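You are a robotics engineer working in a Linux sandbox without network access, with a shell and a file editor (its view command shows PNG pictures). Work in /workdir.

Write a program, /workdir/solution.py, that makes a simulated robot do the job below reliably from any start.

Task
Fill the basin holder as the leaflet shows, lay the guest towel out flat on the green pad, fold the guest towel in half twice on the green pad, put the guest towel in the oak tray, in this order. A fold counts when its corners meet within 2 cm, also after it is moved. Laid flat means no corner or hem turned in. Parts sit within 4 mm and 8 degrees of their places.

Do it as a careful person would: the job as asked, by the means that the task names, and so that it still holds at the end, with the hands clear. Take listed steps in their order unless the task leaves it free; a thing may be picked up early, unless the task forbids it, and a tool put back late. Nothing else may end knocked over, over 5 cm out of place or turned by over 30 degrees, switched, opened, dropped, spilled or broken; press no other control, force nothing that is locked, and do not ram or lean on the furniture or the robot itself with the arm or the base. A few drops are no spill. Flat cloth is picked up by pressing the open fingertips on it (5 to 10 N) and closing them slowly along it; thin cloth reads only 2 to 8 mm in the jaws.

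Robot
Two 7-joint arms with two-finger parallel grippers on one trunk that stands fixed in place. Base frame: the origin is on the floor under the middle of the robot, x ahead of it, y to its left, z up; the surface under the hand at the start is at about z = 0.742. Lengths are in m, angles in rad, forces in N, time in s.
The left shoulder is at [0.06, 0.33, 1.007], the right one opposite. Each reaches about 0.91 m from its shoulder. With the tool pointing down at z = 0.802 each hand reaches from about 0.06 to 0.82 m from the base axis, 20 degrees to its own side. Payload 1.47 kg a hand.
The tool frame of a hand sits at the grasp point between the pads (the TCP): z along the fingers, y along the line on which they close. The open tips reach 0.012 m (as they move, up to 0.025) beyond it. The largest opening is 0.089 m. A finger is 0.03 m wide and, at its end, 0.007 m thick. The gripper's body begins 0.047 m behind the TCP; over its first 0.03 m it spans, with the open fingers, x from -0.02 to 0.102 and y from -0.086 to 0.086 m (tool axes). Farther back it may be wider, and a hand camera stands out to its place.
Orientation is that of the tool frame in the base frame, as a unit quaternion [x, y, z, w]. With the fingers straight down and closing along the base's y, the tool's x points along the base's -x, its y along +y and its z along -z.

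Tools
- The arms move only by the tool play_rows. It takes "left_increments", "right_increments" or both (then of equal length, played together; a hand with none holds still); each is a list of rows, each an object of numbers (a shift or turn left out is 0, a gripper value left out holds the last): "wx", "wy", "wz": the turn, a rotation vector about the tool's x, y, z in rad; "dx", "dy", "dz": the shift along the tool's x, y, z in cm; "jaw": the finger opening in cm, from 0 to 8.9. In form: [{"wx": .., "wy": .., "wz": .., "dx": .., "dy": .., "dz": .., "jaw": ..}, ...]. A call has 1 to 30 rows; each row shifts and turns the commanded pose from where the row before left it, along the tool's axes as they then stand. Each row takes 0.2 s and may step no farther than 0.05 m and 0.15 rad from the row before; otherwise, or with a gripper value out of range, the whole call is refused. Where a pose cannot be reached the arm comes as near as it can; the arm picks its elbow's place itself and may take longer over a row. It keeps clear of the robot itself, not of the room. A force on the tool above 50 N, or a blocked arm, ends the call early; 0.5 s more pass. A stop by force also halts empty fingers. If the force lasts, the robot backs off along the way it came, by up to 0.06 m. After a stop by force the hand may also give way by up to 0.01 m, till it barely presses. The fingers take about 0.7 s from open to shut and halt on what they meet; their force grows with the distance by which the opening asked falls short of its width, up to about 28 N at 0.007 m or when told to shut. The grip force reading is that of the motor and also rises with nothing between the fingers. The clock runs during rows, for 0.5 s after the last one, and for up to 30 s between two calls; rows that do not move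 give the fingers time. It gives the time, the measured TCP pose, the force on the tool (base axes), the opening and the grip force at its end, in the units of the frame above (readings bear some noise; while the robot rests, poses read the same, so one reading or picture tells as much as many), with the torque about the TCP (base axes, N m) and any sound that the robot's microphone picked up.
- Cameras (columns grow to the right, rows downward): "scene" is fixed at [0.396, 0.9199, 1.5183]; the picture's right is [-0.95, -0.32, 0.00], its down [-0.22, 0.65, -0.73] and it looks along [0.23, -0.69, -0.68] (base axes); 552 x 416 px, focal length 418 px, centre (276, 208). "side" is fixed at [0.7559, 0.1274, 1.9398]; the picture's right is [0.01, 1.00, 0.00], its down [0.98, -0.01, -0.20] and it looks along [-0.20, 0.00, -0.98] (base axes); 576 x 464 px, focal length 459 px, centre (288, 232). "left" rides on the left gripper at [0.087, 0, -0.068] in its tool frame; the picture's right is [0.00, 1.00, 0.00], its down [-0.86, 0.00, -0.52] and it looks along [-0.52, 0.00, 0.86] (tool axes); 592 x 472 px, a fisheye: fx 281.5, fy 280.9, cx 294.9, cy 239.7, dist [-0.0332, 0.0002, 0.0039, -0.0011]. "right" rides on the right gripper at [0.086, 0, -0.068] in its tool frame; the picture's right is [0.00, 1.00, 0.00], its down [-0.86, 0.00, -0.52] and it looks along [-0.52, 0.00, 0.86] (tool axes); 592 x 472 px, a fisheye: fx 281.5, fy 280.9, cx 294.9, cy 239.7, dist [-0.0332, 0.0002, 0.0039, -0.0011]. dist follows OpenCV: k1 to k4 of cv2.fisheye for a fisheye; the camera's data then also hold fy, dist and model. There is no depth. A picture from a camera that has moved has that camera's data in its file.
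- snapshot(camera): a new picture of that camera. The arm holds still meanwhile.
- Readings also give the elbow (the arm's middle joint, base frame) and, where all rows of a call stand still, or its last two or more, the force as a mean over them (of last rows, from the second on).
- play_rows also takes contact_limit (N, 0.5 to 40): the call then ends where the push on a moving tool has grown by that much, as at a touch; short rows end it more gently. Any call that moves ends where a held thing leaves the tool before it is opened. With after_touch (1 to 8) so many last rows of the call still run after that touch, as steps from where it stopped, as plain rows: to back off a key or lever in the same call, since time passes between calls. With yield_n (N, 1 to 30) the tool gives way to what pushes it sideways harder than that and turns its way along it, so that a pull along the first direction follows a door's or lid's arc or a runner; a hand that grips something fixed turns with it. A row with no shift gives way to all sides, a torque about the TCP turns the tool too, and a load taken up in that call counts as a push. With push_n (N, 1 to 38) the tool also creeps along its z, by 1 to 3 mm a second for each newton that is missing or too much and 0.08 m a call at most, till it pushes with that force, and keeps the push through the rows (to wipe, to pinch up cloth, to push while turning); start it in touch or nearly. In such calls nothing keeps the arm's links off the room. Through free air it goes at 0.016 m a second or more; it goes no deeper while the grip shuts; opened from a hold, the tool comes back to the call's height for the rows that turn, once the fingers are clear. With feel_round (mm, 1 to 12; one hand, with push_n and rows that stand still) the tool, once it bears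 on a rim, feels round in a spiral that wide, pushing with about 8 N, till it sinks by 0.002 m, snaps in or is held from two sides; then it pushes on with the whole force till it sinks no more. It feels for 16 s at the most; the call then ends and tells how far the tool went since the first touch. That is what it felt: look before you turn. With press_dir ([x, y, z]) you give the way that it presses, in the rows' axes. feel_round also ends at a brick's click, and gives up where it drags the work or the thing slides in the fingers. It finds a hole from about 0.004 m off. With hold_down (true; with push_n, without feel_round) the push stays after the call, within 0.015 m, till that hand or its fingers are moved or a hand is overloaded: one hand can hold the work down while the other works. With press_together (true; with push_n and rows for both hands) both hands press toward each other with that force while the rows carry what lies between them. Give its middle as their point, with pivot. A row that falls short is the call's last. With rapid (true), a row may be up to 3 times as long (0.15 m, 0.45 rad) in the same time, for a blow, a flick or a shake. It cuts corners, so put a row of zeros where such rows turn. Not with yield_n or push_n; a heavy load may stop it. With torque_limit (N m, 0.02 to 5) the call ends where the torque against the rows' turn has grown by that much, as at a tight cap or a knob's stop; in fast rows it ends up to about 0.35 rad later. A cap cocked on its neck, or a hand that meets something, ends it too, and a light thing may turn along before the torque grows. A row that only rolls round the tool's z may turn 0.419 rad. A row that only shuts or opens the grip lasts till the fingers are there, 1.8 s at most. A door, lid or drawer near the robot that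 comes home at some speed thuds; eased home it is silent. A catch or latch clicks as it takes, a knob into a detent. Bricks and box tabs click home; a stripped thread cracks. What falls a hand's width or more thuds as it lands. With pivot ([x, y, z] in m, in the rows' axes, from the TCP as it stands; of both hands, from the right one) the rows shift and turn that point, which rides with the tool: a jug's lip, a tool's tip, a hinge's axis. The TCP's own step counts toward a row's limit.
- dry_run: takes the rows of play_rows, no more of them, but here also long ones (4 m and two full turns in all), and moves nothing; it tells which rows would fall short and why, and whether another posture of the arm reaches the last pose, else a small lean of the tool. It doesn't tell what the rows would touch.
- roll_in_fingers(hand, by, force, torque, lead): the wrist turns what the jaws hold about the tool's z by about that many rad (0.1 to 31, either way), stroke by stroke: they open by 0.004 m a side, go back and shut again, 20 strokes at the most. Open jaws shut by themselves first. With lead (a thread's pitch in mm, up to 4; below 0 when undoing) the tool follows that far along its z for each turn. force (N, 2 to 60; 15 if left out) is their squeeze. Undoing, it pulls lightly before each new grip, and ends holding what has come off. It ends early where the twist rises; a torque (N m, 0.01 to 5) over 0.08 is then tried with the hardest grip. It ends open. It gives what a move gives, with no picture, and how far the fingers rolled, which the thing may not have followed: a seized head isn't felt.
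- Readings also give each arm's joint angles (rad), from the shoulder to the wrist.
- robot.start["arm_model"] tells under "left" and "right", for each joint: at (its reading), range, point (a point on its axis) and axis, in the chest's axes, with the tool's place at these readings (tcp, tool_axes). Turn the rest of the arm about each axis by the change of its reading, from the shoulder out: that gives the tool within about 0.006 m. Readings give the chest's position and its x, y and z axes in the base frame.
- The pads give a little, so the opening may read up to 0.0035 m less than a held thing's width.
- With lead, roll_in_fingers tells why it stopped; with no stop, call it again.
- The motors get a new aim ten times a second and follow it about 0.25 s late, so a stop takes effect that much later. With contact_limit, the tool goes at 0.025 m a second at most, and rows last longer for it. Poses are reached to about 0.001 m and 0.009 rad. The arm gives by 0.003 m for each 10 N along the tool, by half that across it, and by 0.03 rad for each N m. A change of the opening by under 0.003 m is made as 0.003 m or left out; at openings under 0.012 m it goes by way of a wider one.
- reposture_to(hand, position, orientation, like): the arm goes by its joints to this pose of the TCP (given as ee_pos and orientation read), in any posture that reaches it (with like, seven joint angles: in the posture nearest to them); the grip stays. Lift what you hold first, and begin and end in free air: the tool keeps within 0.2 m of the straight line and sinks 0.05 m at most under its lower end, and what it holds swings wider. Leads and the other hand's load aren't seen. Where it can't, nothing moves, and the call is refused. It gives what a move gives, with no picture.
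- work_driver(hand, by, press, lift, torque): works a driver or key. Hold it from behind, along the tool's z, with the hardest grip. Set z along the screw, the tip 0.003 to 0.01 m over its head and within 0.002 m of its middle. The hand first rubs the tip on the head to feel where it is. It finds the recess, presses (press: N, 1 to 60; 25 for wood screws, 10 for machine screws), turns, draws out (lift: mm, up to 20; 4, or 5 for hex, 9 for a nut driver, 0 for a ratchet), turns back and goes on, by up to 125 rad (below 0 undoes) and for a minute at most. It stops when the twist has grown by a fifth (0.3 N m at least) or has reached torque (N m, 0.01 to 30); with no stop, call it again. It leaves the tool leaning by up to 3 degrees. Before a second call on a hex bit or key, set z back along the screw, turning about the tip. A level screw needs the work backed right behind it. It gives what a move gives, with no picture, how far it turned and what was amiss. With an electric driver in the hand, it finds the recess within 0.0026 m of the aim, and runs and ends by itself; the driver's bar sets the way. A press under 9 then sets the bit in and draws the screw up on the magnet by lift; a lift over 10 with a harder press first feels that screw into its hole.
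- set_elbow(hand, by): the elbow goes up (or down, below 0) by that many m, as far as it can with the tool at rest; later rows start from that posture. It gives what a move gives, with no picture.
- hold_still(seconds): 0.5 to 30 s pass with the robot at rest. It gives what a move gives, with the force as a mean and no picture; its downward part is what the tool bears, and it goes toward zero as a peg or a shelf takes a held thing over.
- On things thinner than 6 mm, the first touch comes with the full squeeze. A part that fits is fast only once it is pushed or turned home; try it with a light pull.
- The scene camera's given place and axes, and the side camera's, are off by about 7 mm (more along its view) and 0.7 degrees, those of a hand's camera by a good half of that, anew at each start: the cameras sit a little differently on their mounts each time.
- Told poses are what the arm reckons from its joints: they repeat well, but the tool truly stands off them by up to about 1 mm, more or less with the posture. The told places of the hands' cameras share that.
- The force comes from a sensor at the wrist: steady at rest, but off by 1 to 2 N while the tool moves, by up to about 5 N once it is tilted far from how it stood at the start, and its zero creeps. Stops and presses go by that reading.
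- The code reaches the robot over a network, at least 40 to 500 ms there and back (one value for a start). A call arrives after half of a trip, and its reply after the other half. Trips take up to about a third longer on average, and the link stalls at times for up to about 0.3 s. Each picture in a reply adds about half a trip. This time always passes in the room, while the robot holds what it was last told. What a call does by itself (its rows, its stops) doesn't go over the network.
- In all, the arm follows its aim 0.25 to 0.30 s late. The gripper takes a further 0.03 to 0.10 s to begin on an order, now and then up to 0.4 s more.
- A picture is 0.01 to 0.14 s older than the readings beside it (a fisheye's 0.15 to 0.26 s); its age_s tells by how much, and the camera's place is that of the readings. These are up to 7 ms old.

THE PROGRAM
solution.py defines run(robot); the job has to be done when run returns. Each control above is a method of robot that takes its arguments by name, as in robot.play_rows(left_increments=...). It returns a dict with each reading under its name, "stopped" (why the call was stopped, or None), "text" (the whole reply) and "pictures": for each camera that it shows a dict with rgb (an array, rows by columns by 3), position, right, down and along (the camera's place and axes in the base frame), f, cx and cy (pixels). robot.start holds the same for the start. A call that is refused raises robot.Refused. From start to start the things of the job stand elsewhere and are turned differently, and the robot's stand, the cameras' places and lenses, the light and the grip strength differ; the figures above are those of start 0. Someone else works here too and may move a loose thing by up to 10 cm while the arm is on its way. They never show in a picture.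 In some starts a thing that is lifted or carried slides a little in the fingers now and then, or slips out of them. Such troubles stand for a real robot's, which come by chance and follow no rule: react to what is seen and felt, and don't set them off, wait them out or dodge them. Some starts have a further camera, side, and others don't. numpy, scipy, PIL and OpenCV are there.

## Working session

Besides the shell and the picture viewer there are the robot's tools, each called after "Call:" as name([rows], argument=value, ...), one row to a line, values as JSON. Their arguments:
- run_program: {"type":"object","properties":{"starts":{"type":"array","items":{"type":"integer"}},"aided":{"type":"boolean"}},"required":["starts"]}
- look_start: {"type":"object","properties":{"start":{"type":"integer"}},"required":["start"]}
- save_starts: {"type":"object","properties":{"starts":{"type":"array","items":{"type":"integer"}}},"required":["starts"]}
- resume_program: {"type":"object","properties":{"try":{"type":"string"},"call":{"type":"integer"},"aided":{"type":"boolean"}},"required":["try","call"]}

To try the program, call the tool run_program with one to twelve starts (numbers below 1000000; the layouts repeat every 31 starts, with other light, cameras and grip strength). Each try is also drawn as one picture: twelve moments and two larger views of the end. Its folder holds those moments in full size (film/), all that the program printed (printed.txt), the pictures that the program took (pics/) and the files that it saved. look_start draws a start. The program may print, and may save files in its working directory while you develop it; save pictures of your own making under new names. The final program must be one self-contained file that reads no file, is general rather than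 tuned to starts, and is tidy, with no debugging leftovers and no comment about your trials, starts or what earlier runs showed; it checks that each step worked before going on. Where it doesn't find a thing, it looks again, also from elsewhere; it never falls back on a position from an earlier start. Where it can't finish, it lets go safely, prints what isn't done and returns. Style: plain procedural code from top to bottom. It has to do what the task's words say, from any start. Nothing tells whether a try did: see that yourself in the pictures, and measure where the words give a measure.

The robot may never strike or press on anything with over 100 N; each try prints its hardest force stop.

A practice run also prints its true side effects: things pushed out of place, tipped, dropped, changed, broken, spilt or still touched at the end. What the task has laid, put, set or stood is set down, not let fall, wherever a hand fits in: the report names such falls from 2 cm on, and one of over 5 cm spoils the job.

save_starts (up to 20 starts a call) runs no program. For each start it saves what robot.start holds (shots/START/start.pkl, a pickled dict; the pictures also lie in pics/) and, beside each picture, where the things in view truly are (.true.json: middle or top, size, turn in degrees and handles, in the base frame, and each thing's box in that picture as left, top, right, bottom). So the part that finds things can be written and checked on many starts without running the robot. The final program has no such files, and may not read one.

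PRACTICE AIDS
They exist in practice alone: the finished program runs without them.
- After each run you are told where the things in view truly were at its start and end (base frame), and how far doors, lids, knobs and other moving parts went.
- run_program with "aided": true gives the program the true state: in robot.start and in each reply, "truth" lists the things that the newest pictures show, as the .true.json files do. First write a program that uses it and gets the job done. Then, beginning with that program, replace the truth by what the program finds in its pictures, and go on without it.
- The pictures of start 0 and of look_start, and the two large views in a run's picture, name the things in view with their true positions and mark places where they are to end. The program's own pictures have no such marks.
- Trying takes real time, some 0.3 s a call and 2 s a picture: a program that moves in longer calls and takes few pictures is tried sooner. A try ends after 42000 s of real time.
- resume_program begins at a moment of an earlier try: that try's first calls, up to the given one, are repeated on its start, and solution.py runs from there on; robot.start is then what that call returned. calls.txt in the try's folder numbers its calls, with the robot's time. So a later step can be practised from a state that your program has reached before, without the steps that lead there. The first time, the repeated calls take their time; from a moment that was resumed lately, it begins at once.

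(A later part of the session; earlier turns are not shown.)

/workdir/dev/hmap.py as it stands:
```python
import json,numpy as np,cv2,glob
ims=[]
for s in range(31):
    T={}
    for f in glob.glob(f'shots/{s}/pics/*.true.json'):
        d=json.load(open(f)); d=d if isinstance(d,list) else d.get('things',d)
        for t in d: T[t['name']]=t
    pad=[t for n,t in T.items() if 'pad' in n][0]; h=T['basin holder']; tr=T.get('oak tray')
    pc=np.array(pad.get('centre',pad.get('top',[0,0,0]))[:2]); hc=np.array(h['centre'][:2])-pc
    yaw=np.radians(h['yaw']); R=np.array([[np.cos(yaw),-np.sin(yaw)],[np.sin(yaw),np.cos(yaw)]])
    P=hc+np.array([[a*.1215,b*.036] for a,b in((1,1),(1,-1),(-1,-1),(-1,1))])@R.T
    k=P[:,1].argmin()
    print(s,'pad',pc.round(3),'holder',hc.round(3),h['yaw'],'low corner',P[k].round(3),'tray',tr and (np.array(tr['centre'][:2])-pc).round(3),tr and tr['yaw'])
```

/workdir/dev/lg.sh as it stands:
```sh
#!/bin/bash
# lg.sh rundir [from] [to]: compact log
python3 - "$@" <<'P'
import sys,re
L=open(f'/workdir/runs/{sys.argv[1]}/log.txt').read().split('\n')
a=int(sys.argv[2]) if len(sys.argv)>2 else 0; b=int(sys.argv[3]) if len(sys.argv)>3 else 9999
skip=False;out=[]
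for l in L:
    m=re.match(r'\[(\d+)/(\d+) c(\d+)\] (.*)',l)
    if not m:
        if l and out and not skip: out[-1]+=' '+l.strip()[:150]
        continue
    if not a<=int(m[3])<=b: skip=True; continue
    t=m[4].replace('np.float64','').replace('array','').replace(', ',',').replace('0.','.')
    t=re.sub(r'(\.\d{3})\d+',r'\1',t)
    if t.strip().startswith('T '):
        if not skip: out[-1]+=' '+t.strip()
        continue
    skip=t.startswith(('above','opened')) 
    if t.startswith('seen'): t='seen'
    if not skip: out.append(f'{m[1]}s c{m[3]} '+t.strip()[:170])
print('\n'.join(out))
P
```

```bash
cd /workdir; sed -i "s/    pad=\[t for n,t in T.items() if 'pad' in n\]\[0\];/    if not [n for n in T if 'pad' in n]: print(s,'no pad',T['basin holder']['centre'],T['basin holder']['yaw']); continue\n    pad=[t for n,t in T.items() if 'pad' in n][0];/" dev/hmap.py; python3 dev/hmap.py | cut -c1-90; grep -h "nudge" runs/024_start{36,61,40,54}/log.txt runs/018*/log.txt | cut -c1-160
```

```text
0 pad [0.578 0.05 ] holder [-0.06  0.27] -7.0 low corner [0.056 0.219] tray [-0.04 -0.39] 
1 pad [0.678 0.   ] holder [-0.048  0.32 ] 174.0 low corner [0.069 0.271] tray [-0.04 -0.3
2 pad [ 0.628 -0.05 ] holder [-0.014  0.311] -1.0 low corner [0.107 0.273] tray [-0.04 -0.
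3 pad [0.628 0.05 ] holder [0.005 0.49 ] -75.0 low corner [0.002 0.363] tray [-0.04 -0.39]
4 pad [0.628 0.   ] holder [-0.095  0.323] 171.0 low corner [0.019 0.268] tray None None
5 pad [0.628 0.05 ] holder [-0.014  0.265] -107.0 low corner [-0.015  0.138] tray [-0.04 -
6 pad [ 0.578 -0.05 ] holder [-0.02   0.271] -41.0 low corner [0.048 0.164] tray [-0.04 -0
7 pad [ 0.578 -0.1  ] holder [-0.081  0.274] 147.0 low corner [0.001 0.178] tray [-0.04 -0
8 pad [ 0.528 -0.1  ] holder [-0.079  0.317] 0.0 low corner [0.042 0.281] tray None None
9 no pad [0.5, 0.264, 0.757] 123.0
10 pad [0.528 0.   ] holder [-0.089  0.308] -3.0 low corner [0.03  0.266] tray [-0.04 -0.3
11 pad [0.578 0.05 ] holder [-0.074  0.305] -174.0 low corner [-0.191  0.256] tray None No
12 pad [ 0.628 -0.05 ] holder [-0.079  0.286] 132.0 low corner [-0.024  0.172] tray None N
13 pad [0.628 0.1  ] holder [-0.065  0.331] -172.0 low corner [-0.18   0.278] tray [-0.04 
14 pad [0.628 0.   ] holder [-0.104  0.283] 17.0 low corner [-0.21   0.213] tray [-0.04 -0
15 pad [0.628 0.05 ] holder [-0.009  0.344] 2.0 low corner [-0.129  0.304] tray [-0.04 -0.
16 pad [0.578 0.   ] holder [-0.091  0.376] 169.0 low corner [0.021 0.317] tray [-0.04 -0.
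17 no pad [0.411, 0.461, 0.755] -82.0
18 pad [ 0.628 -0.05 ] holder [-0.037  0.305] 12.0 low corner [-0.148  0.245] tray [-0.04 
19 pad [ 0.628 -0.1  ] holder [0.005 0.52 ] 95.0 low corner [-0.02   0.396] tray None None
20 pad [0.678 0.05 ] holder [-0.08   0.265] 15.0 low corner [-0.188  0.199] tray [-0.04 -0
21 pad [ 0.578 -0.05 ] holder [-0.086  0.368] 3.0 low corner [-0.205  0.326] tray None Non
22 pad [ 0.578 -0.05 ] holder [-0.026  0.285] 152.0 low corner [0.064 0.196] tray [-0.04 -
23 pad [ 0.678 -0.05 ] holder [0.066 0.263] -122.0 low corner [0.032 0.141] tray [-0.04 -0
24 pad [ 0.528 -0.1  ] holder [-0.154  0.301] -84.0 low corner [-0.177  0.176] tray [-0.04
25 pad [ 0.528 -0.1  ] holder [-0.035  0.344] -1.0 low corner [0.086 0.306] tray None None
26 pad [ 0.678 -0.05 ] holder [-0.102  0.306] 4.0 low corner [-0.221  0.262] tray [-0.04 -
27 pad [0.528 0.   ] holder [-0.078  0.271] 0.0 low corner [0.043 0.235] tray None None
28 pad [0.628 0.   ] holder [-0.034  0.263] 3.0 low corner [-0.153  0.221] tray [-0.04 -0.
29 pad [ 0.578 -0.05 ] holder [-0.068  0.332] 2.0 low corner [-0.188  0.292] tray [-0.04 -
30 pad [0.628 0.   ] holder [-0.023  0.271] -83.0 low corner [-0.044  0.146] tray [-0.04 -
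[213/907 c117] nudge 0.13806997297317716 0.18780523992182704 [0.576 0.214 0.769]
[230/983 c125] nudged ERR hold[1, 0, 0] tilt1 foot0.74 yaw-0.3
[183/714 c115] nudge 0.1458453012546027 0.19058411760708757 [0.613 0.162 0.769]
[197/761 c124] nudge 0.14601113226915907 0.19058411760708757 [0.616 0.163 0.771]
[211/813 c134] nudge 0.14605507506248655 0.19058411760708757 [0.616 0.163 0.771]
[224/861 c143] nudge 0.14592705467935355 0.19058411760708757 [0.616 0.162 0.771]
[240/923 c152] nudged ERR hold[-1, 0, 0] tilt1 foot0.74 yaw0.3
[216/879 c118] nudge 0.15195688644475658 0.20423628775385602 [0.433 0.346 0.77 ]
[232/940 c126] nudged ERR hold[0, 0, 0] tilt1 foot0.74 yaw0.3
[258/1079 c120] nudge 0.1405324684580738 0.2012422754918047 [0.674 0.124 0.77 ]
[276/1162 c128] nudged ERR hold[0, 0, 1] tilt1 foot0.74 yaw-0.1
[249/857 c128] nudge 0.20214263277558273 0.2622259776165682 [0.7   0.343 0.771]
[266/919 c136] nudged ERR hold[1, 2, 2] tilt0 foot0.74 yaw-0.5
[208/671 c111] nudge 0.14586500033838548 0.20124370112060622 [0.674 0.128 0.77 ]
[224/736 c119] nudged ERR hold[0, -1, 1] tilt1 foot0.74 yaw0.2
[275/893 c132] nudge 0.17585266179245113 0.2197799290501333 [0.384 0.093 0.769]
[293/952 c140] nudged ERR hold[0, -1, 0] tilt1 foot0.74 yaw0.6
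[198/622 c114] nudge 0.1766839828654625 0.2538865646864145 [0.406 0.234 0.77 ]
[224/719 c123] nudged ERR hold[-2, 0, 2] tilt0 foot0.74 yaw-0.6
```

```bash
cd /workdir; dev/lg.sh 024_start32 190 203; dev/lg.sh 024_start32 331 343; dev/lg.sh 024_start57 235 247; echo; dev/lg.sh 024_start74 205 217; dev/lg.sh 024_start39 177 189; dev/lg.sh 024_start44 327 339
```

```text
323s c190 seen T [[.477,.216,.75],[.753,.221,.745],[.752,-.213,.745],[.48,-.215,.755]] 1.0 .755
323s c190 flat? [.438 .435] [.28 .28] [.436 .279] [.44  .286]
323s c190 == flat rect [.618,.003] .000 .440 .286 pair [-276,-5,5] pair [-272,-2,10] open 1.0 top .755
331s c193 shut l[.718,.192,.77] F[5.2,.0,5.9] o4.8 r[.719,-.184,.771] F[4.8,.3,6.2] o6.0 T [[.478,.217,.749],[.722,.213,.745],[.724,-.212,.747],[.481,-.216,.755]] .94 .762
336s c195 over l[.512,.194,.786] F[.7,-7.6,.7] o4.8 r[.511,-.185,.785] F[.2,7.4,-.3] o4.3 T [[.478,.217,.75],[.518,.222,.767],[.515,-.217,.768],[.481,-.216,.755]] .49 .781
347s c203 seen T [[.477,.217,.745],[.467,.212,.758],[.473,-.218,.762],[.479,-.216,.749]] .52 .764
347s c203 == fold1 rect [.54,.003] .012 .444 .147 pair [-10,-5,13] pair [-6,-2,13] open .52 top .764
613s c331 seen T [[.754,.225,.745],[.479,.219,.755],[.485,-.212,.75],[.755,-.209,.745]] 1.0 .756
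613s c331 flat? [.436 .434] [.278 .274] [.432 .278] [.437 .287]
613s c331 == flat rect [.619,.006] .005 .437 .287 pair [-275,-6,10] pair [-270,-3,5] open 1.0 top .756
621s c334 shut l[.718,.193,.77] F[4.4,.1,6.1] o6.5 r[.719,-.182,.772] F[4.5,-.8,6.0] o4.3 T [[.724,.222,.745],[.481,.22,.755],[.485,-.212,.75],[.729,-.2,.746]] .93 .761
625s c336 over l[.513,.198,.786] F[.8,-8.3,.7] o4.8 r[.519,-.18,.785] F[.9,8.1,-.2] o4.8 T [[.519,.231,.767],[.481,.22,.755],[.485,-.212,.75],[.532,-.206,.769]] .48 .783
633s c343 seen T [[.469,.223,.763],[.478,.221,.745],[.484,-.212,.747],[.477,-.209,.757]] .5 .763
633s c343 == fold1 rect [.543,.008] .022 .441 .149 pair [-9,2,18] pair [-7,3,10] open .5 top .763
500s c235 seen T [[.751,.152,.745],[.476,.149,.745],[.479,-.28,.757],[.754,-.282,.745]] 1.0 .757
500s c235 flat? [.436 .438] [.277 .283] [.436 .278] [.44  .286]
500s c235 == flat rect [.616,-.065] .000 .440 .286 pair [-275,-3,0] pair [-275,2,12] open 1.0 top .757
509s c238 shut l[.716,.123,.772] F[5.9,.2,5.9] o5.2 r[.718,-.249,.77] F[4.6,-.3,4.9] o4.8 T [[.722,.145,.746],[.476,.149,.745],[.479,-.28,.757],[.718,-.279,.745]] .93 .762
514s c240 over l[.511,.129,.786] F[.4,-8.5,.8] o4.3 r[.508,-.252,.784] F[.3,8.7,-.3] o4.8 T [[.522,.159,.77],[.476,.149,.745],[.479,-.28,.757],[.511,-.285,.761]] .46 .783
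524s c247 seen T [[.473,.158,.761],[.475,.15,.745],[.476,-.281,.746],[.464,-.273,.757]] .5 .765
524s c247 == fold1 rect [.535,-.061] -.015 .447 .145 pair [-2,8,16] pair [-12,8,11] open .5 top .765

377s c205 seen T [[.425,.157,.754],[.7,.154,.745],[.701,-.279,.745],[.425,-.275,.755]] 1.0 .756
377s c205 flat? [.438 .439] [.28  .283] [.438 .277] [.442 .286]
377s c205 == flat rect [.564,-.06] .000 .442 .286 pair [-275,3,9] pair [-276,4,10] open 1.0 top .756
386s c208 shut l[.661,.135,.769] F[4.8,-.2,5.3] o6.4 r[.67,-.26,.77] F[5.5,.4,6.1] o9.7 T [[.425,.157,.754],[.659,.153,.744],[.67,-.277,.745],[.426,-.275,.755]] .92 .772
392s c210 over l[.458,.142,.784] F[.0,.1,-.1] o6.0 r[.458,-.249,.785] F[.7,.4,.6] o4.3 T [[.425,.157,.754],[.459,.16,.76],[.458,-.266,.761],[.426,-.275,.755]] .51 .777
399s c217 seen T [[.424,.157,.752],[.426,.158,.759],[.43,-.262,.762],[.424,-.276,.752]] .52 .762
399s c217 == fold1 rect [.496,-.06] .005 .442 .145 pair [2,1,7] pair [6,14,10] open .52 top .762
310s c177 seen T [[.695,.115,.745],[.417,.113,.745],[.418,-.317,.759],[.693,-.319,.745]] 1.0 .759
310s c177 flat? [.436 .434] [.28  .284] [.434 .278] [.441 .289]
310s c177 == flat rect [.559,-.102] -.013 .441 .289 pair [-278,-2,0] pair [-275,2,14] open 1.0 top .759
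319s c180 shut l[.658,.094,.769] F[4.4,.0,6.3] o5.9 r[.656,-.3,.769] F[4.3,.2,4.9] o4.8 T [[.658,.116,.745],[.417,.113,.745],[.418,-.317,.759],[.654,-.317,.745]] .94 .763
324s c182 over l[.453,.095,.784] F[.7,-.1,.0] o6.3 r[.449,-.29,.784] F[-.1,.3,-.1] o4.8 T [[.455,.116,.759],[.417,.113,.745],[.418,-.317,.759],[.449,-.308,.76]] .52 .777
332s c189 seen T [[.427,.112,.766],[.417,.113,.745],[.416,-.317,.756],[.414,-.304,.764]] .52 .766
332s c189 == fold1 rect [.489,-.101] -.025 .439 .151 pair [10,-1,21] pair [-2,13,8] open .52 top .766
614s c327 seen T [[.722,.301,.745],[.442,.309,.747],[.423,-.126,.755],[.697,-.13,.745]] 1.0 .755
614s c327 flat? [.434 .441] [.282 .281] [.435 .277] [.448 .287]
614s c327 == flat rect [.572,.085] -.059 .448 .287 pair [-280,8,2] pair [-274,4,10] open 1.0 top .755
622s c330 shut l[.68,.277,.772] F[4.2,-2.9,5.9] o4.3 r[.658,-.11,.77] F[4.4,.1,5.2] o4.8 T [[.68,.303,.744],[.442,.309,.747],[.423,-.126,.755],[.655,-.128,.744]] .92 .761
626s c332 over l[.477,.289,.786] F[.5,-1.0,-.2] o4.3 r[.455,-.105,.786] F[.3,.6,.4] o4.8 T [[.479,.316,.759],[.442,.309,.747],[.423,-.126,.756],[.455,-.122,.759]] .49 .774
634s c339 seen T [[.438,.313,.76],[.442,.309,.745],[.42,-.126,.747],[.413,-.12,.758]] .52 .763
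634s c339 == fold1 rect [.496,.089] -.061 .443 .149 pair [-4,4,15] pair [-7,6,11] open .52 top .763
```

```bash
cd /workdir; ls shots/5/pics; python3 - <<'E'
import cv2,numpy as np,glob
ims=[]
for s in (5,30,9,23):
    f=glob.glob(f'/workdir/shots/{s}/pics/*scene.png')[0]
    ims.append(cv2.resize(cv2.imread(f),(640,480)))
cv2.imwrite('/tmp/m.png',np.vstack([np.hstack(ims[:2]),np.hstack(ims[2:])]))
E
```

```text
000_left.json
000_left.png
000_left.true.json
000_right.json
000_right.png
000_right.true.json
000_scene.json
000_scene.png
000_scene.true.json
000_side.json
000_side.png
000_side.true.json
```

View /tmp/m.png

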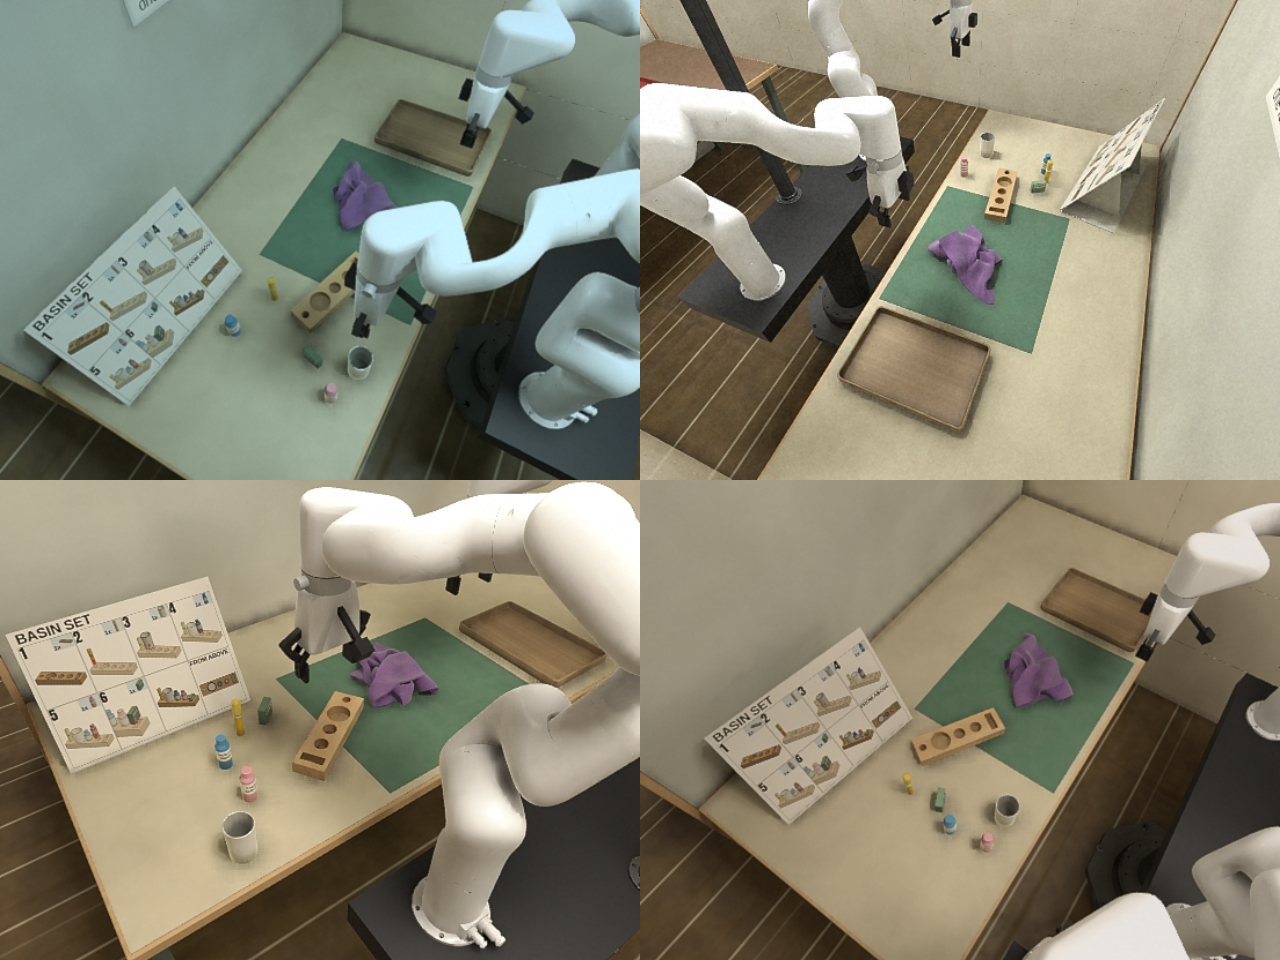

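```bash
cd /workdir; for d in runs/024_start* runs/019_start*; do python3 - $d <<'E'
import sys,re,ast,numpy as np
L=open(sys.argv[1]+'/log.txt').read().split('\n')
for i,l in enumerate(L):
    if '== fold2' in l:
        T0=[x for x in L[max(0,i-4):i] if ' T [' in x][-1]
        c0=np.array(ast.literal_eval(re.search(r'T (\[\[.*?\]\])',T0)[1])); o=np.argsort(c0[:,2])
        w='';out=''
        for j in range(i+1,min(i+14,len(L))):
            if '== width' in L[j]: w=L[j].split()[-1]
            if ' shut ' in L[j]:
                m=re.search(r'r(\[.*?\]) F(\[.*?\]) o([\d.]+)',L[j]); p=np.array(ast.literal_eval(m[1]))
                c1=np.array(ast.literal_eval(re.search(r'T (\[\[.*?\]\])',L[j+1])[1]))
                out=f"tcp_y-L1 {1000*(p[1]-c0[o[0],1]):.0f} z{p[2]} F{m[2]} o{m[3]} before {np.rint(1000*(c0[o,1]-c0[o[0],1])).astype(int).tolist()} z{np.rint(1000*c0[o,2]-742).astype(int).tolist()} moved {np.rint(1000*(c1[o,1]-c0[o,1])).astype(int).tolist()}"
                break
        r=[x for x in L[i+1:i+22] if '== tray' in x or 'TROUBLE' in x]
        print(sys.argv[1][5:].replace('_start',':'),w,out.replace(', ',','),'=>',re.sub(r'.*(MAX \d+).*|.*TROUBLE (.{0,22}).*|.*(open).*',r'\1\2\3',r[0]) if r else '')
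E
done
```

```text
024:32 0.072 tcp_y-L1 -27 z0.78 F[-0.6,3.1,5.4] o9.6 before [0,-6,21,8] z[3,5,7,18] moved [-12,-7,-15,-18] => the fingers hold only 
024:32 0.072 tcp_y-L1 -32 z0.778 F[2.8,4.8,5.0] o11.5 before [0,0,27,8] z[3,8,8,17] moved [-9,-6,-31,-50] => MAX 30
024:32 0.06 tcp_y-L1 -19 z0.781 F[-3.0,3.0,6.3] o7.7 before [0,4,27,8] z[3,8,8,19] moved [0,-3,-16,-17] => the fingers hold only 
024:32 0.06 tcp_y-L1 -13 z0.781 F[-1.8,3.1,6.5] o8.9 before [0,29,5,14] z[3,6,8,19] moved [-1,-14,-3,-46] => the fingers hold only 
024:34 0.072 tcp_y-L1 -33 z0.78 F[-0.1,5.2,5.9] o10.0 before [0,-2,14,9] z[3,8,10,17] moved [-20,-22,-26,-16] => the fingers hold only 
024:36 0.06 tcp_y-L1 -41 z0.778 F[0.4,5.1,5.5] o14.8 before [0,-12,7,-23] z[5,9,9,21] moved [-14,-20,-28,-19] => MAX 39
024:36 0.072 tcp_y-L1 -30 z0.78 F[1.1,5.5,5.4] o11.3 before [0,17,-3,8] z[3,8,9,18] moved [-12,-30,-14,-49] => the fingers hold only 
024:39 0.072 tcp_y-L1 -42 z0.779 F[-0.7,6.1,5.8] o16.6 before [0,-1,12,10] z[3,9,13,19] moved [-20,-25,-30,-52] => MAX 15
024:39 0.06 tcp_y-L1 -27 z0.777 F[0.3,3.9,4.7] o13.7 before [0,-3,14,8] z[4,9,11,18] moved [-13,-18,-25,-35] => MAX 15
024:40 0.06 tcp_y-L1 -29 z0.777 F[0.3,2.4,6.1] o13.1 before [0,-1,12,5] z[3,9,12,21] moved [-12,-17,-22,-33] => MAX 16
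024:40 0.072 tcp_y-L1 -57 z0.78 F[-2.9,2.3,7.6] o16.0 before [0,-16,12,-19] z[4,9,9,21] moved [-31,-38,-43,-47] => MAX 36
024:44 0.06 tcp_y-L1 -27 z0.777 F[0.4,3.8,4.8] o15.6 before [0,1,14,9] z[3,8,11,20] moved [-9,-6,-10,-21] => MAX 83
024:44 0.072 tcp_y-L1 -44 z0.781 F[-1.5,5.2,6.9] o15.1 before [0,4,23,9] z[3,8,11,19] moved [-12,-18,-31,-61] => MAX 17
024:57 0.06 tcp_y-L1 -17 z0.781 F[2.6,2.4,6.7] o9.7 before [0,31,7,17] z[3,5,8,18] moved [-4,-27,-11,-27] => the fingers hold only 
024:61 0.06 tcp_y-L1 -44 z0.782 F[0.7,3.8,7.9] o12.3 before [0,-10,3,-21] z[3,9,12,24] moved [-20,-24,-37,-33] => MAX 26
024:61 0.072 tcp_y-L1 -68 z0.778 F[-0.8,4.1,5.4] o15.2 before [0,-7,-8,-21] z[4,9,15,22] moved [-4,-29,-29,-30] => open
024:74 0.06 tcp_y-L1 -21 z0.78 F[0.7,4.5,4.6] o11.6 before [0,15,0,9] z[3,8,9,19] moved [-9,-19,-13,-42] => MAX 19
024:74 0.072 tcp_y-L1 -38 z0.776 F[-1.0,5.1,4.5] o17.2 before [0,1,12,10] z[3,8,13,20] moved [-18,-17,-27,-33] => MAX 13
024:86 0.06 tcp_y-L1 -26 z0.777 F[0.6,4.6,4.3] o12.5 before [0,-6,9,10] z[3,8,9,18] moved [-11,-14,-15,-46] => MAX 12
024:86 0.072 tcp_y-L1 -40 z0.782 F[-1.4,2.8,8.7] o15.6 before [0,1,14,9] z[4,9,10,19] moved [-16,-24,-32,-48] => MAX 16
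019:10  tcp_y-L1 -34 z0.78 F[0.0,4.2,6.4] o14.0 before [0,8,0,-3] z[3,7,14,22] moved [-16,-23,-33,-42] => MAX 27
019:13  tcp_y-L1 -39 z0.782 F[-0.1,4.9,4.1] o16.1 before [0,1,-20,-28] z[5,13,15,18] moved [-13,-19,-17,-17] => MAX 24
019:16  tcp_y-L1 -35 z0.778 F[0.2,4.7,5.3] o15.7 before [0,8,-1,-7] z[3,8,15,21] moved [-23,-25,-28,-36] => MAX 32
019:19  tcp_y-L1 -33 z0.781 F[0.3,3.9,6.2] o14.1 before [0,7,-4,-12] z[3,8,15,26] moved [-15,-23,-37,-37] => MAX 26
019:2  tcp_y-L1 -34 z0.779 F[1.3,4.2,5.2] o13.7 before [0,7,-1,-1] z[3,6,14,23] moved [-15,-21,-22,-32] => MAX 28
019:3  tcp_y-L1 -43 z0.78 F[-0.5,1.9,4.8] o8.9 before [0,7,3,-7] z[5,9,15,22] moved [-3,-4,-20,-11] => open
019:8  tcp_y-L1 -35 z0.778 F[1.3,4.3,5.2] o16.0 before [0,5,5,-9] z[5,9,15,21] moved [-23,-27,-26,-23] => MAX 29
```

```bash
cd /workdir; dev/lg.sh 024_start51 131 380 | sed -E 's/F\[[^]]*\] //g; s/\.([0-9]{2})[0-9]/.\1/g' | cut -c1-170
```

```text
241s c131 locate oak tray (([ .64,-.33, .74 ]),np.False_) [((.72),0),((.72),0),((.66),0)]
241s c131 spot [-.07  -.00] .25
246s c134 seen T [[.60,.02,.74],[.70,-.03,.74],[.87,-.02,.75],[.62,.03,.80]] .23 .80
246s c134 long edge .25 None
250s c135 tip [ .86 -.01] .76 None [-.03   .00]
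250s c135 tip [ .86 -.01] .76 [.81 .00 .79] [. .]
262s c138 ! play_rows right hand out of reach,approached as far as the arm can: row 5 (row 5: the arm is stretched; short by .0 m and .0 rad)
262s c138 shut r[.82,.00,.77] o5.0 T [[.60,.02,.74],[.70,-.03,.74],[.87,-.01,.74],[.63,.02,.80]] .24 .80
263s c139 MISSED ['right']
263s c139 tip [ .86 -.01] .76 None [-.03   .00]
263s c139 tip [.61  .00] 1.37 [.63 .01 .77] [.02 .01]
273s c142 shut r[.65,.02,.77] o8.8 T [[.52,-.00,.74],[.63,-.08,.74],[.69,.03,.74],[.50,-.00,.79]] .21 .80
288s c147 seen T [[.57,-.06,.76],[.60,-.22,.74],[.53,-.36,.77],[.60,-.11,.76]] .26 .90
288s c147 tip [ .57 -.07 ] 1.12 [ .58 -.09  .77] [ .01 -.02]
299s c150 shut l[.60,-.11,.77] o8.5 T [[.59,-.10,.74],[.60,-.22,.74],[.53,-.36,.77],[.61,-.12,.74]] .25 .90
306s c153 ! play_rows stopped in row 3 (right hand): the force on the tool changed by as much as was asked; the commanded pose now lies on the row's line,as far along as 
306s c153 taut l[.79,.17,1.03] o7.5 r[.79,-.15,1.03] o7.5 T [[.80,.18,1.0],[.81,.03,.85],[.75,-.15,.87],[.77,.09,.96]] .2 1.03
309s c154 laid .32 of .40 l[.49,.16,.81] o8.0 r[.49,-.15,.81] o7.5 T [[.48,.18,.78],[.61,.05,.75],[.53,-.16,.74],[.49,.09,.74]] .26 .8
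316s c158 seen T [[.38,.08,.69],[.61,.04,.75],[.53,-.16,.74],[.47,.05,.74]] .26 .79
316s c158 side [.61 .04] 1.58
325s c161 shut l[.57,.05,.76] o4.5 T [[.39,.08,.68],[.57,.06,.74],[.53,-.16,.74],[.47,.05,.74]] .24 .79
332s c164 ! play_rows stopped in row 4 (right hand): the held thing left the tool; the commanded pose is now the measured one
332s c164 taut l[.82,.24,1.03] o4.5 r[.82,-.12,1.03] o.0 T [[.86,.28,.77],[.83,.25,1.00],[.95,.07,.74],[.81,-.00,.74]] .32 1.02
332s c164 TROUBLE the towel slipped out of the fingers
343s c171 seen T [[.73,.18,.77],[.48,.19,.77],[.85,.03,.74],[.81,.00,.74]] .35 .8
343s c171 long edge .25 None
346s c172 tip [ .79 -.02] 1.62 [ .79 -.00  .77] [.00 .03 ]
356s c175 ! play_rows right hand out of reach,approached as far as the arm can: row 13 (row 13: the arm is stretched; short by .00 m and .0 rad)
356s c175 shut r[.80,.01,.77] o22.7 T [[.73,.18,.77],[.48,.19,.77],[.85,.03,.74],[.81,.01,.74]] .34 .79
359s c177 ! play_rows stopped in row 4 (right hand): the held thing left the tool; the commanded pose is now the measured one
359s c177 TROUBLE a move was cut short: stopped in row 4 (right hand): the held thing left the tool; the commanded pose is now the measured one
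371s c184 seen T [[.73,.18,.77],[.48,.19,.77],[.85,.03,.74],[.83,.00,.75]] .36 .79
371s c184 long edge .25 None
375s c185 tip [.87 .07] 1.32 None [-.02 -.01 ]
375s c185 tip [.87 .07] 1.32 [.81  .05 .79] [. .]
393s c188 ! play_rows right hand out of reach,approached as far as the arm can: row 8 (row 8: the arm is stretched; short by .0 m and .0 rad)
393s c188 shut r[.82,.06,.77] o4.8 T [[.74,.18,.76],[.48,.18,.77],[.85,.03,.74],[.83,.00,.75]] .35 .79
395s c189 MISSED ['right']
395s c189 tip [.87 .07] 1.32 None [-.02 -.01 ]
395s c189 tip [.46 .19] 1.22 [.48 .18 .77] [ .02 -.01]
404s c192 shut r[.50,.17,.79] o23.2 T [[.51,.24,.81],[.40,.19,.75],[.58,.17,.74],[.58,.14,.75]] .17 .81
417s c197 TROUBLE the towel is not in view
430s c205 seen T [[.50,-.19,.74],[.57,-.14,.74],[.54,-.14,.76],[.53,-.17,.76]] .25 .80
430s c205 long edge .25 None
434s c206 tip [ .66 -.17] 1.11 [ .64 -.17  .77] [-.02  .00]
443s c209 shut r[.61,-.16,.77] o1.0 T [[.50,-.19,.74],[.57,-.14,.74],[.54,-.14,.76],[.53,-.17,.76]] .23 .80
456s c214 seen T [[.50,-.33,.78],[.53,-.33,.82],[.54,-.00,.74],[.62,.04,.74]] .34 .91
456s c214 tip [.62 .04] 1.51 [.61 .02 .77] [-.01 -.02]
466s c217 shut l[.59,-.00,.76] o4.5 T [[.50,-.33,.78],[.53,-.33,.82],[.53,-.01,.74],[.59,-.00,.74]] .32 .91
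472s c220 ! play_rows stopped in row 6 (right hand): the force on the tool changed by as much as was asked; the commanded pose now lies on the row's line,as far along as 
472s c220 taut l[.79,.20,1.03] o4.7 r[.79,-.19,1.02] o9.5 T [[.79,-.14,.88],[.79,-.20,.92],[.78,.10,.79],[.80,.20,1.01]] .24 1.03
476s c221 laid .40 of .40 l[.48,.20,.81] o4.7 r[.48,-.19,.81] o9.2 T [[.54,-.14,.74],[.48,-.20,.74],[.64,.12,.74],[.48,.20,.78]] .39 .81
482s c225 seen T [[.54,-.14,.74],[.48,-.20,.74],[.64,.12,.74],[.51,.19,.74]] .41 .81
482s c225 side [.64 .12] 1.59
491s c228 shut l[.60,.12,.77] o4.5 T [[.54,-.14,.74],[.48,-.20,.74],[.60,.13,.74],[.51,.19,.74]] .38 .81
498s c231 taut l[.82,.24,1.02] o4.5 r[.82,-.12,1.03] o9.5 T [[.83,-.04,.91],[.84,-.11,.94],[.83,.26,1.00],[.79,.17,.79]] .19 1.04
502s c232 laid .37 of .36 l[.50,.25,.77] o4.5 r[.51,-.12,.78] o9.5 T [[.59,-.07,.74],[.54,-.12,.74],[.51,.27,.75],[.70,.15,.74]] .36 .78
512s c239 seen T [[.59,-.06,.74],[.54,-.12,.74],[.49,.25,.76],[.70,.15,.74]] .42 .79
512s c239 long edge .4 (1,[([ .46,-.14]),([.70,.13])])
523s c242 shut r[.46,-.10,.77] o8.0 l[.66,.15,.76] o5.3 T [[.59,-.06,.74],[.52,-.13,.75],[.49,.25,.75],[.67,.17,.74]] .4 .78
531s c245 taut l[.82,.25,1.02] o4.7 r[.82,-.15,1.03] o8.0 T [[.85,-.01,.99],[.90,-.12,.98],[.80,.17,.79],[.83,.26,1.00]] .2 1.03
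534s c246 laid .41 of .39 l[.50,.25,.77] o4.7 r[.51,-.15,.78] o8.0 T [[.49,-.01,.75],[.57,-.13,.76],[.71,.16,.74],[.51,.26,.75]] .41 .78
545s c253 seen T [[.49,-.01,.75],[.55,-.14,.74],[.71,.16,.74],[.47,.24,.76]] .46 .78
545s c253 long edge .5 (1,[([ .46,-.16]),([.71 ,.14])])
555s c256 shut r[.46,-.12,.77] o6.7 l[.67,.16,.77] o4.5 T [[.49,-.01,.75],[.54,-.14,.74],[.67,.17,.74],[.47,.24,.76]] .42 .78
562s c259 taut l[.82,.25,1.03] o4.5 r[.82,-.15,1.03] o6.5 T [[.84,-.03,.91],[.86,-.08,1.03],[.83,.26,1.00],[.79,.19,.78]] .19 1.04
566s c260 laid .41 of .39 l[.51,.25,.77] o4.5 r[.51,-.15,.78] o6.5 T [[.62,-.04,.74],[.52,-.08,.79],[.51,.26,.75],[.73,.18,.74]] .42 .79
577s c268 seen T [[.59,-.04,.74],[.44,-.08,.74],[.47,.25,.76],[.73,.18,.74]] .47 .78
577s c268 flat? [.41 .42] [.28 .03] [.08 .06] [.41 .27]
577s c268 long edge .85 (1,[([ .49,-.15]),([.73,.16])])
587s c271 shut r[.47,-.12,.77] o12.7 l[.69,.18,.76] o4.5 T [[.59,-.05,.74],[.44,-.07,.74],[.47,.25,.76],[.70,.20,.74]] .44 .78
594s c274 taut l[.82,.25,1.02] o4.5 r[.82,-.15,1.03] o11.5 T [[.79,-.03,.96],[.85,-.12,.94],[.80,.17,.78],[.83,.27,1.00]] .21 1.03
598s c275 laid .41 of .39 l[.50,.25,.77] o4.5 r[.50,-.15,.77] o12.5 T [[.50,-.01,.76],[.58,-.13,.74],[.73,.16,.74],[.51,.27,.75]] .42 .78
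606s c282 seen T [[.49,-.01,.75],[.54,-.12,.74],[.72,.17,.74],[.47,.25,.76]] .45 .78
606s c282 flat? [.35 .41] [.28 .08] [.10 .06] [.42 .26]
606s c282 long edge .46 (1,[([ .47,-.15]),([.72,.15])])
616s c285 shut r[.46,-.12,.77] o9.2 l[.68,.16,.77] o4.5 T [[.49,-.01,.75],[.53,-.12,.75],[.69,.18,.74],[.47,.25,.76]] .42 .78
623s c288 ! play_rows stopped in row 5 (left hand): the force on the tool changed by as much as was asked; the commanded pose now lies on the row's line,as far along as t
623s c288 taut l[.82,.25,1.02] o4.5 r[.82,-.15,1.03] o7.5 T [[.82,-.03,.92],[.83,-.07,1.02],[.83,.26,1.00],[.79,.19,.77]] .19 1.03
627s c289 laid .39 of .39 l[.51,.24,.78] o4.5 r[.51,-.15,.78] o7.3 T [[.62,-.04,.74],[.53,-.08,.78],[.51,.26,.75],[.73,.16,.74]] .42 .78
636s c296 seen T [[.58,-.03,.74],[.42,-.08,.74],[.47,.25,.75],[.73,.16,.74]] .47 .78
636s c296 long edge .63 (1,[([ .50,-.14]),([.73 ,.15])])
645s c299 shut r[.48,-.12,.77] o7.3 l[.69,.16,.77] o6.0 T [[.59,-.04,.75],[.42,-.08,.74],[.48,.25,.76],[.70,.18,.74]] .44 .78
652s c302 taut l[.82,.25,1.02] o4.5 r[.82,-.15,1.03] o4.7 T [[.8,-.13,.91],[.84,-.13,.92],[.79,.16,.79],[.83,.26,1.00]] .21 1.03
656s c303 laid .41 of .39 l[.51,.25,.77] o4.5 r[.51,-.15,.78] o4.7 T [[.58,-.14,.74],[.58,-.14,.75],[.72,.15,.74],[.51,.26,.75]] .43 .78
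666s c310 seen T [[.58,-.14,.74],[.58,-.12,.75],[.72,.15,.74],[.47,.24,.76]] .48 .78
666s c310 long edge .25 None
669s c311 tip [ .46 -.13] 1.63 [ .48 -.14  .77] [ .02 -.00]
678s c314 shut r[.51,-.14,.77] o9.2 T [[.58,-.14,.74],[.58,-.13,.75],[.72,.15,.74],[.47,.24,.76]] .46 .78
693s c320 seen T [[.55,-.28,.81],[.57,-.34,.80],[.65,-.01,.74],[.61,-.00,.74]] .32 .90
693s c320 tip [ .55 -.00] 1.56 [ .57 -.02  .77] [ .02 -.02]
705s c323 shut l[.59,-.04,.77] o7.3 T [[.55,-.28,.81],[.57,-.34,.80],[.66,-.01,.75],[.61,-.00,.74]] .29 .90
711s c326 ! play_rows stopped in row 3 (left hand): the force on the tool changed by as much as was asked; the commanded pose now lies on the row's line,as far along as t
711s c326 taut l[.79,.17,1.03] o6.5 r[.79,-.15,1.03] o8.0 T [[.81,-.11,.94],[.83,-.18,.93],[.87,.17,1.01],[.83,.19,.87]] .26 1.04
714s c327 laid .33 of .40 l[.49,.17,.81] o6.5 r[.49,-.15,.81] o8.0 T [[.51,-.12,.75],[.53,-.19,.74],[.54,.19,.76],[.59,.21,.74]] .35 .82
722s c331 seen T [[.51,-.12,.75],[.53,-.19,.74],[.52,.19,.75],[.58,.21,.74]] .4 .79
722s c331 TROUBLE the towel shows no side corner
729s c336 seen T [[.51,-.12,.75],[.53,-.19,.74],[.52,.19,.75],[.58,.21,.74]] .45 .78
729s c336 long edge .28 (1,[([ .56,-.14]),([.59,.19])])
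737s c339 shut r[.52,-.14,.77] o7.3 l[.55,.19,.77] o4.7 T [[.50,-.12,.74],[.52,-.19,.74],[.52,.19,.75],[.55,.21,.74]] .4 .77
744s c342 taut l[.82,.25,1.02] o4.5 r[.82,-.15,1.03] o6.5 T [[.84,-.08,.80],[.86,-.18,1.02],[.78,.11,.82],[.83,.27,1.00]] .23 1.02
749s c343 laid .41 of .39 l[.50,.25,.77] o4.5 r[.50,-.15,.77] o6.5 T [[.71,-.10,.74],[.53,-.16,.77],[.67,.10,.74],[.51,.27,.75]] .54 .77
758s c350 seen T [[.70,-.10,.74],[.46,-.22,.74],[.67,.11,.74],[.46,.25,.76]] .61 .77
758s c350 flat? [.21 .46] [.27 .27] [.11 .08] [.47 .26]
758s c350 long edge .25 None
762s c351 tip [ .45 -.21] 1.94 [ .47 -.19  .77] [.02  .02]
773s c354 shut r[.48,-.17,.77] o4.5 T [[.70,-.10,.74],[.49,-.18,.74],[.67,.11,.74],[.46,.25,.76]] .59 .77
786s c359 seen T [[.70,-.22,.74],[.59,-.32,.89],[.55,-.00,.74],[.57,.11,.74]] .54 .91
786s c359 tip [.57 .11] 1.55 [.56 .09 .77] [-.00 -.02]
796s c362 shut l[.55,.06,.77] o4.5 T [[.70,-.22,.74],[.59,-.32,.89],[.55,-.00,.74],[.55,.06,.74]] .52 .91
803s c365 taut l[.79,.20,1.03] o4.5 r[.79,-.2,1.03] o4.5 T [[.91,-.11,.83],[.82,-.19,1.01],[.69,.12,.81],[.81,.20,1.01]] .49 1.04
807s c366 laid .41 of .40 l[.48,.21,.80] o4.5 r[.48,-.2,.80] o4.5 T [[.71,-.12,.74],[.50,-.2,.78],[.64,.11,.74],[.49,.21,.78]] .58 .80
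814s c370 seen T [[.71,-.12,.74],[.46,-.23,.77],[.64,.11,.74],[.49,.21,.78]] .61 .79
814s c370 side [ .71 -.12] 1.58
822s c373 shut r[.67,-.12,.77] o4.7 T [[.68,-.14,.74],[.46,-.23,.77],[.64,.11,.74],[.49,.21,.78]] .57 .79
829s c376 taut l[.82,.21,1.02] o4.5 r[.82,-.16,1.02] o4.5 T [[.83,-.17,1.00],[.82,-.18,.76],[.78,.24,.77],[.83,.21,1.01]] .18 1.03
833s c377 laid .37 of .36 l[.51,.21,.77] o4.5 r[.51,-.15,.77] o4.5 T [[.51,-.18,.75],[.75,-.17,.74],[.71,.25,.74],[.51,.21,.75]] .81 .77
837s c380 FAILED the towel does not come to lie flat
```

```bash
cd /workdir; cat > dev/maps.py <<'E'
import sys,glob,cv2,numpy as np,re
run=sys.argv[1]; a=int(sys.argv[2]); b=int(sys.argv[3]); cols=int(sys.argv[4]) if len(sys.argv)>4 else 6
fs=[f for f in sorted(glob.glob(f'/workdir/runs/{run}/d*_map.png')) if a<=int(re.search(r'd(\d+)_map',f)[1])<=b]
ims=[]
for f in fs:
    im=cv2.resize(cv2.imread(f),None,fx=.5,fy=.5,interpolation=cv2.INTER_AREA); cv2.putText(im,re.search(r'd(\d+)_map',f)[1],(2,12),0,.45,(255,255,255)); im[:,-1]=80; im[-1]=80; ims.append(im)
while len(ims)%cols: ims.append(ims[0]*0)
cv2.imwrite('/tmp/m.png',np.vstack([np.hstack(ims[i:i+cols]) for i in range(0,len(ims),cols)]))
E
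python3 dev/maps.py 024_start51 130 380
```

```text
(no output)
```

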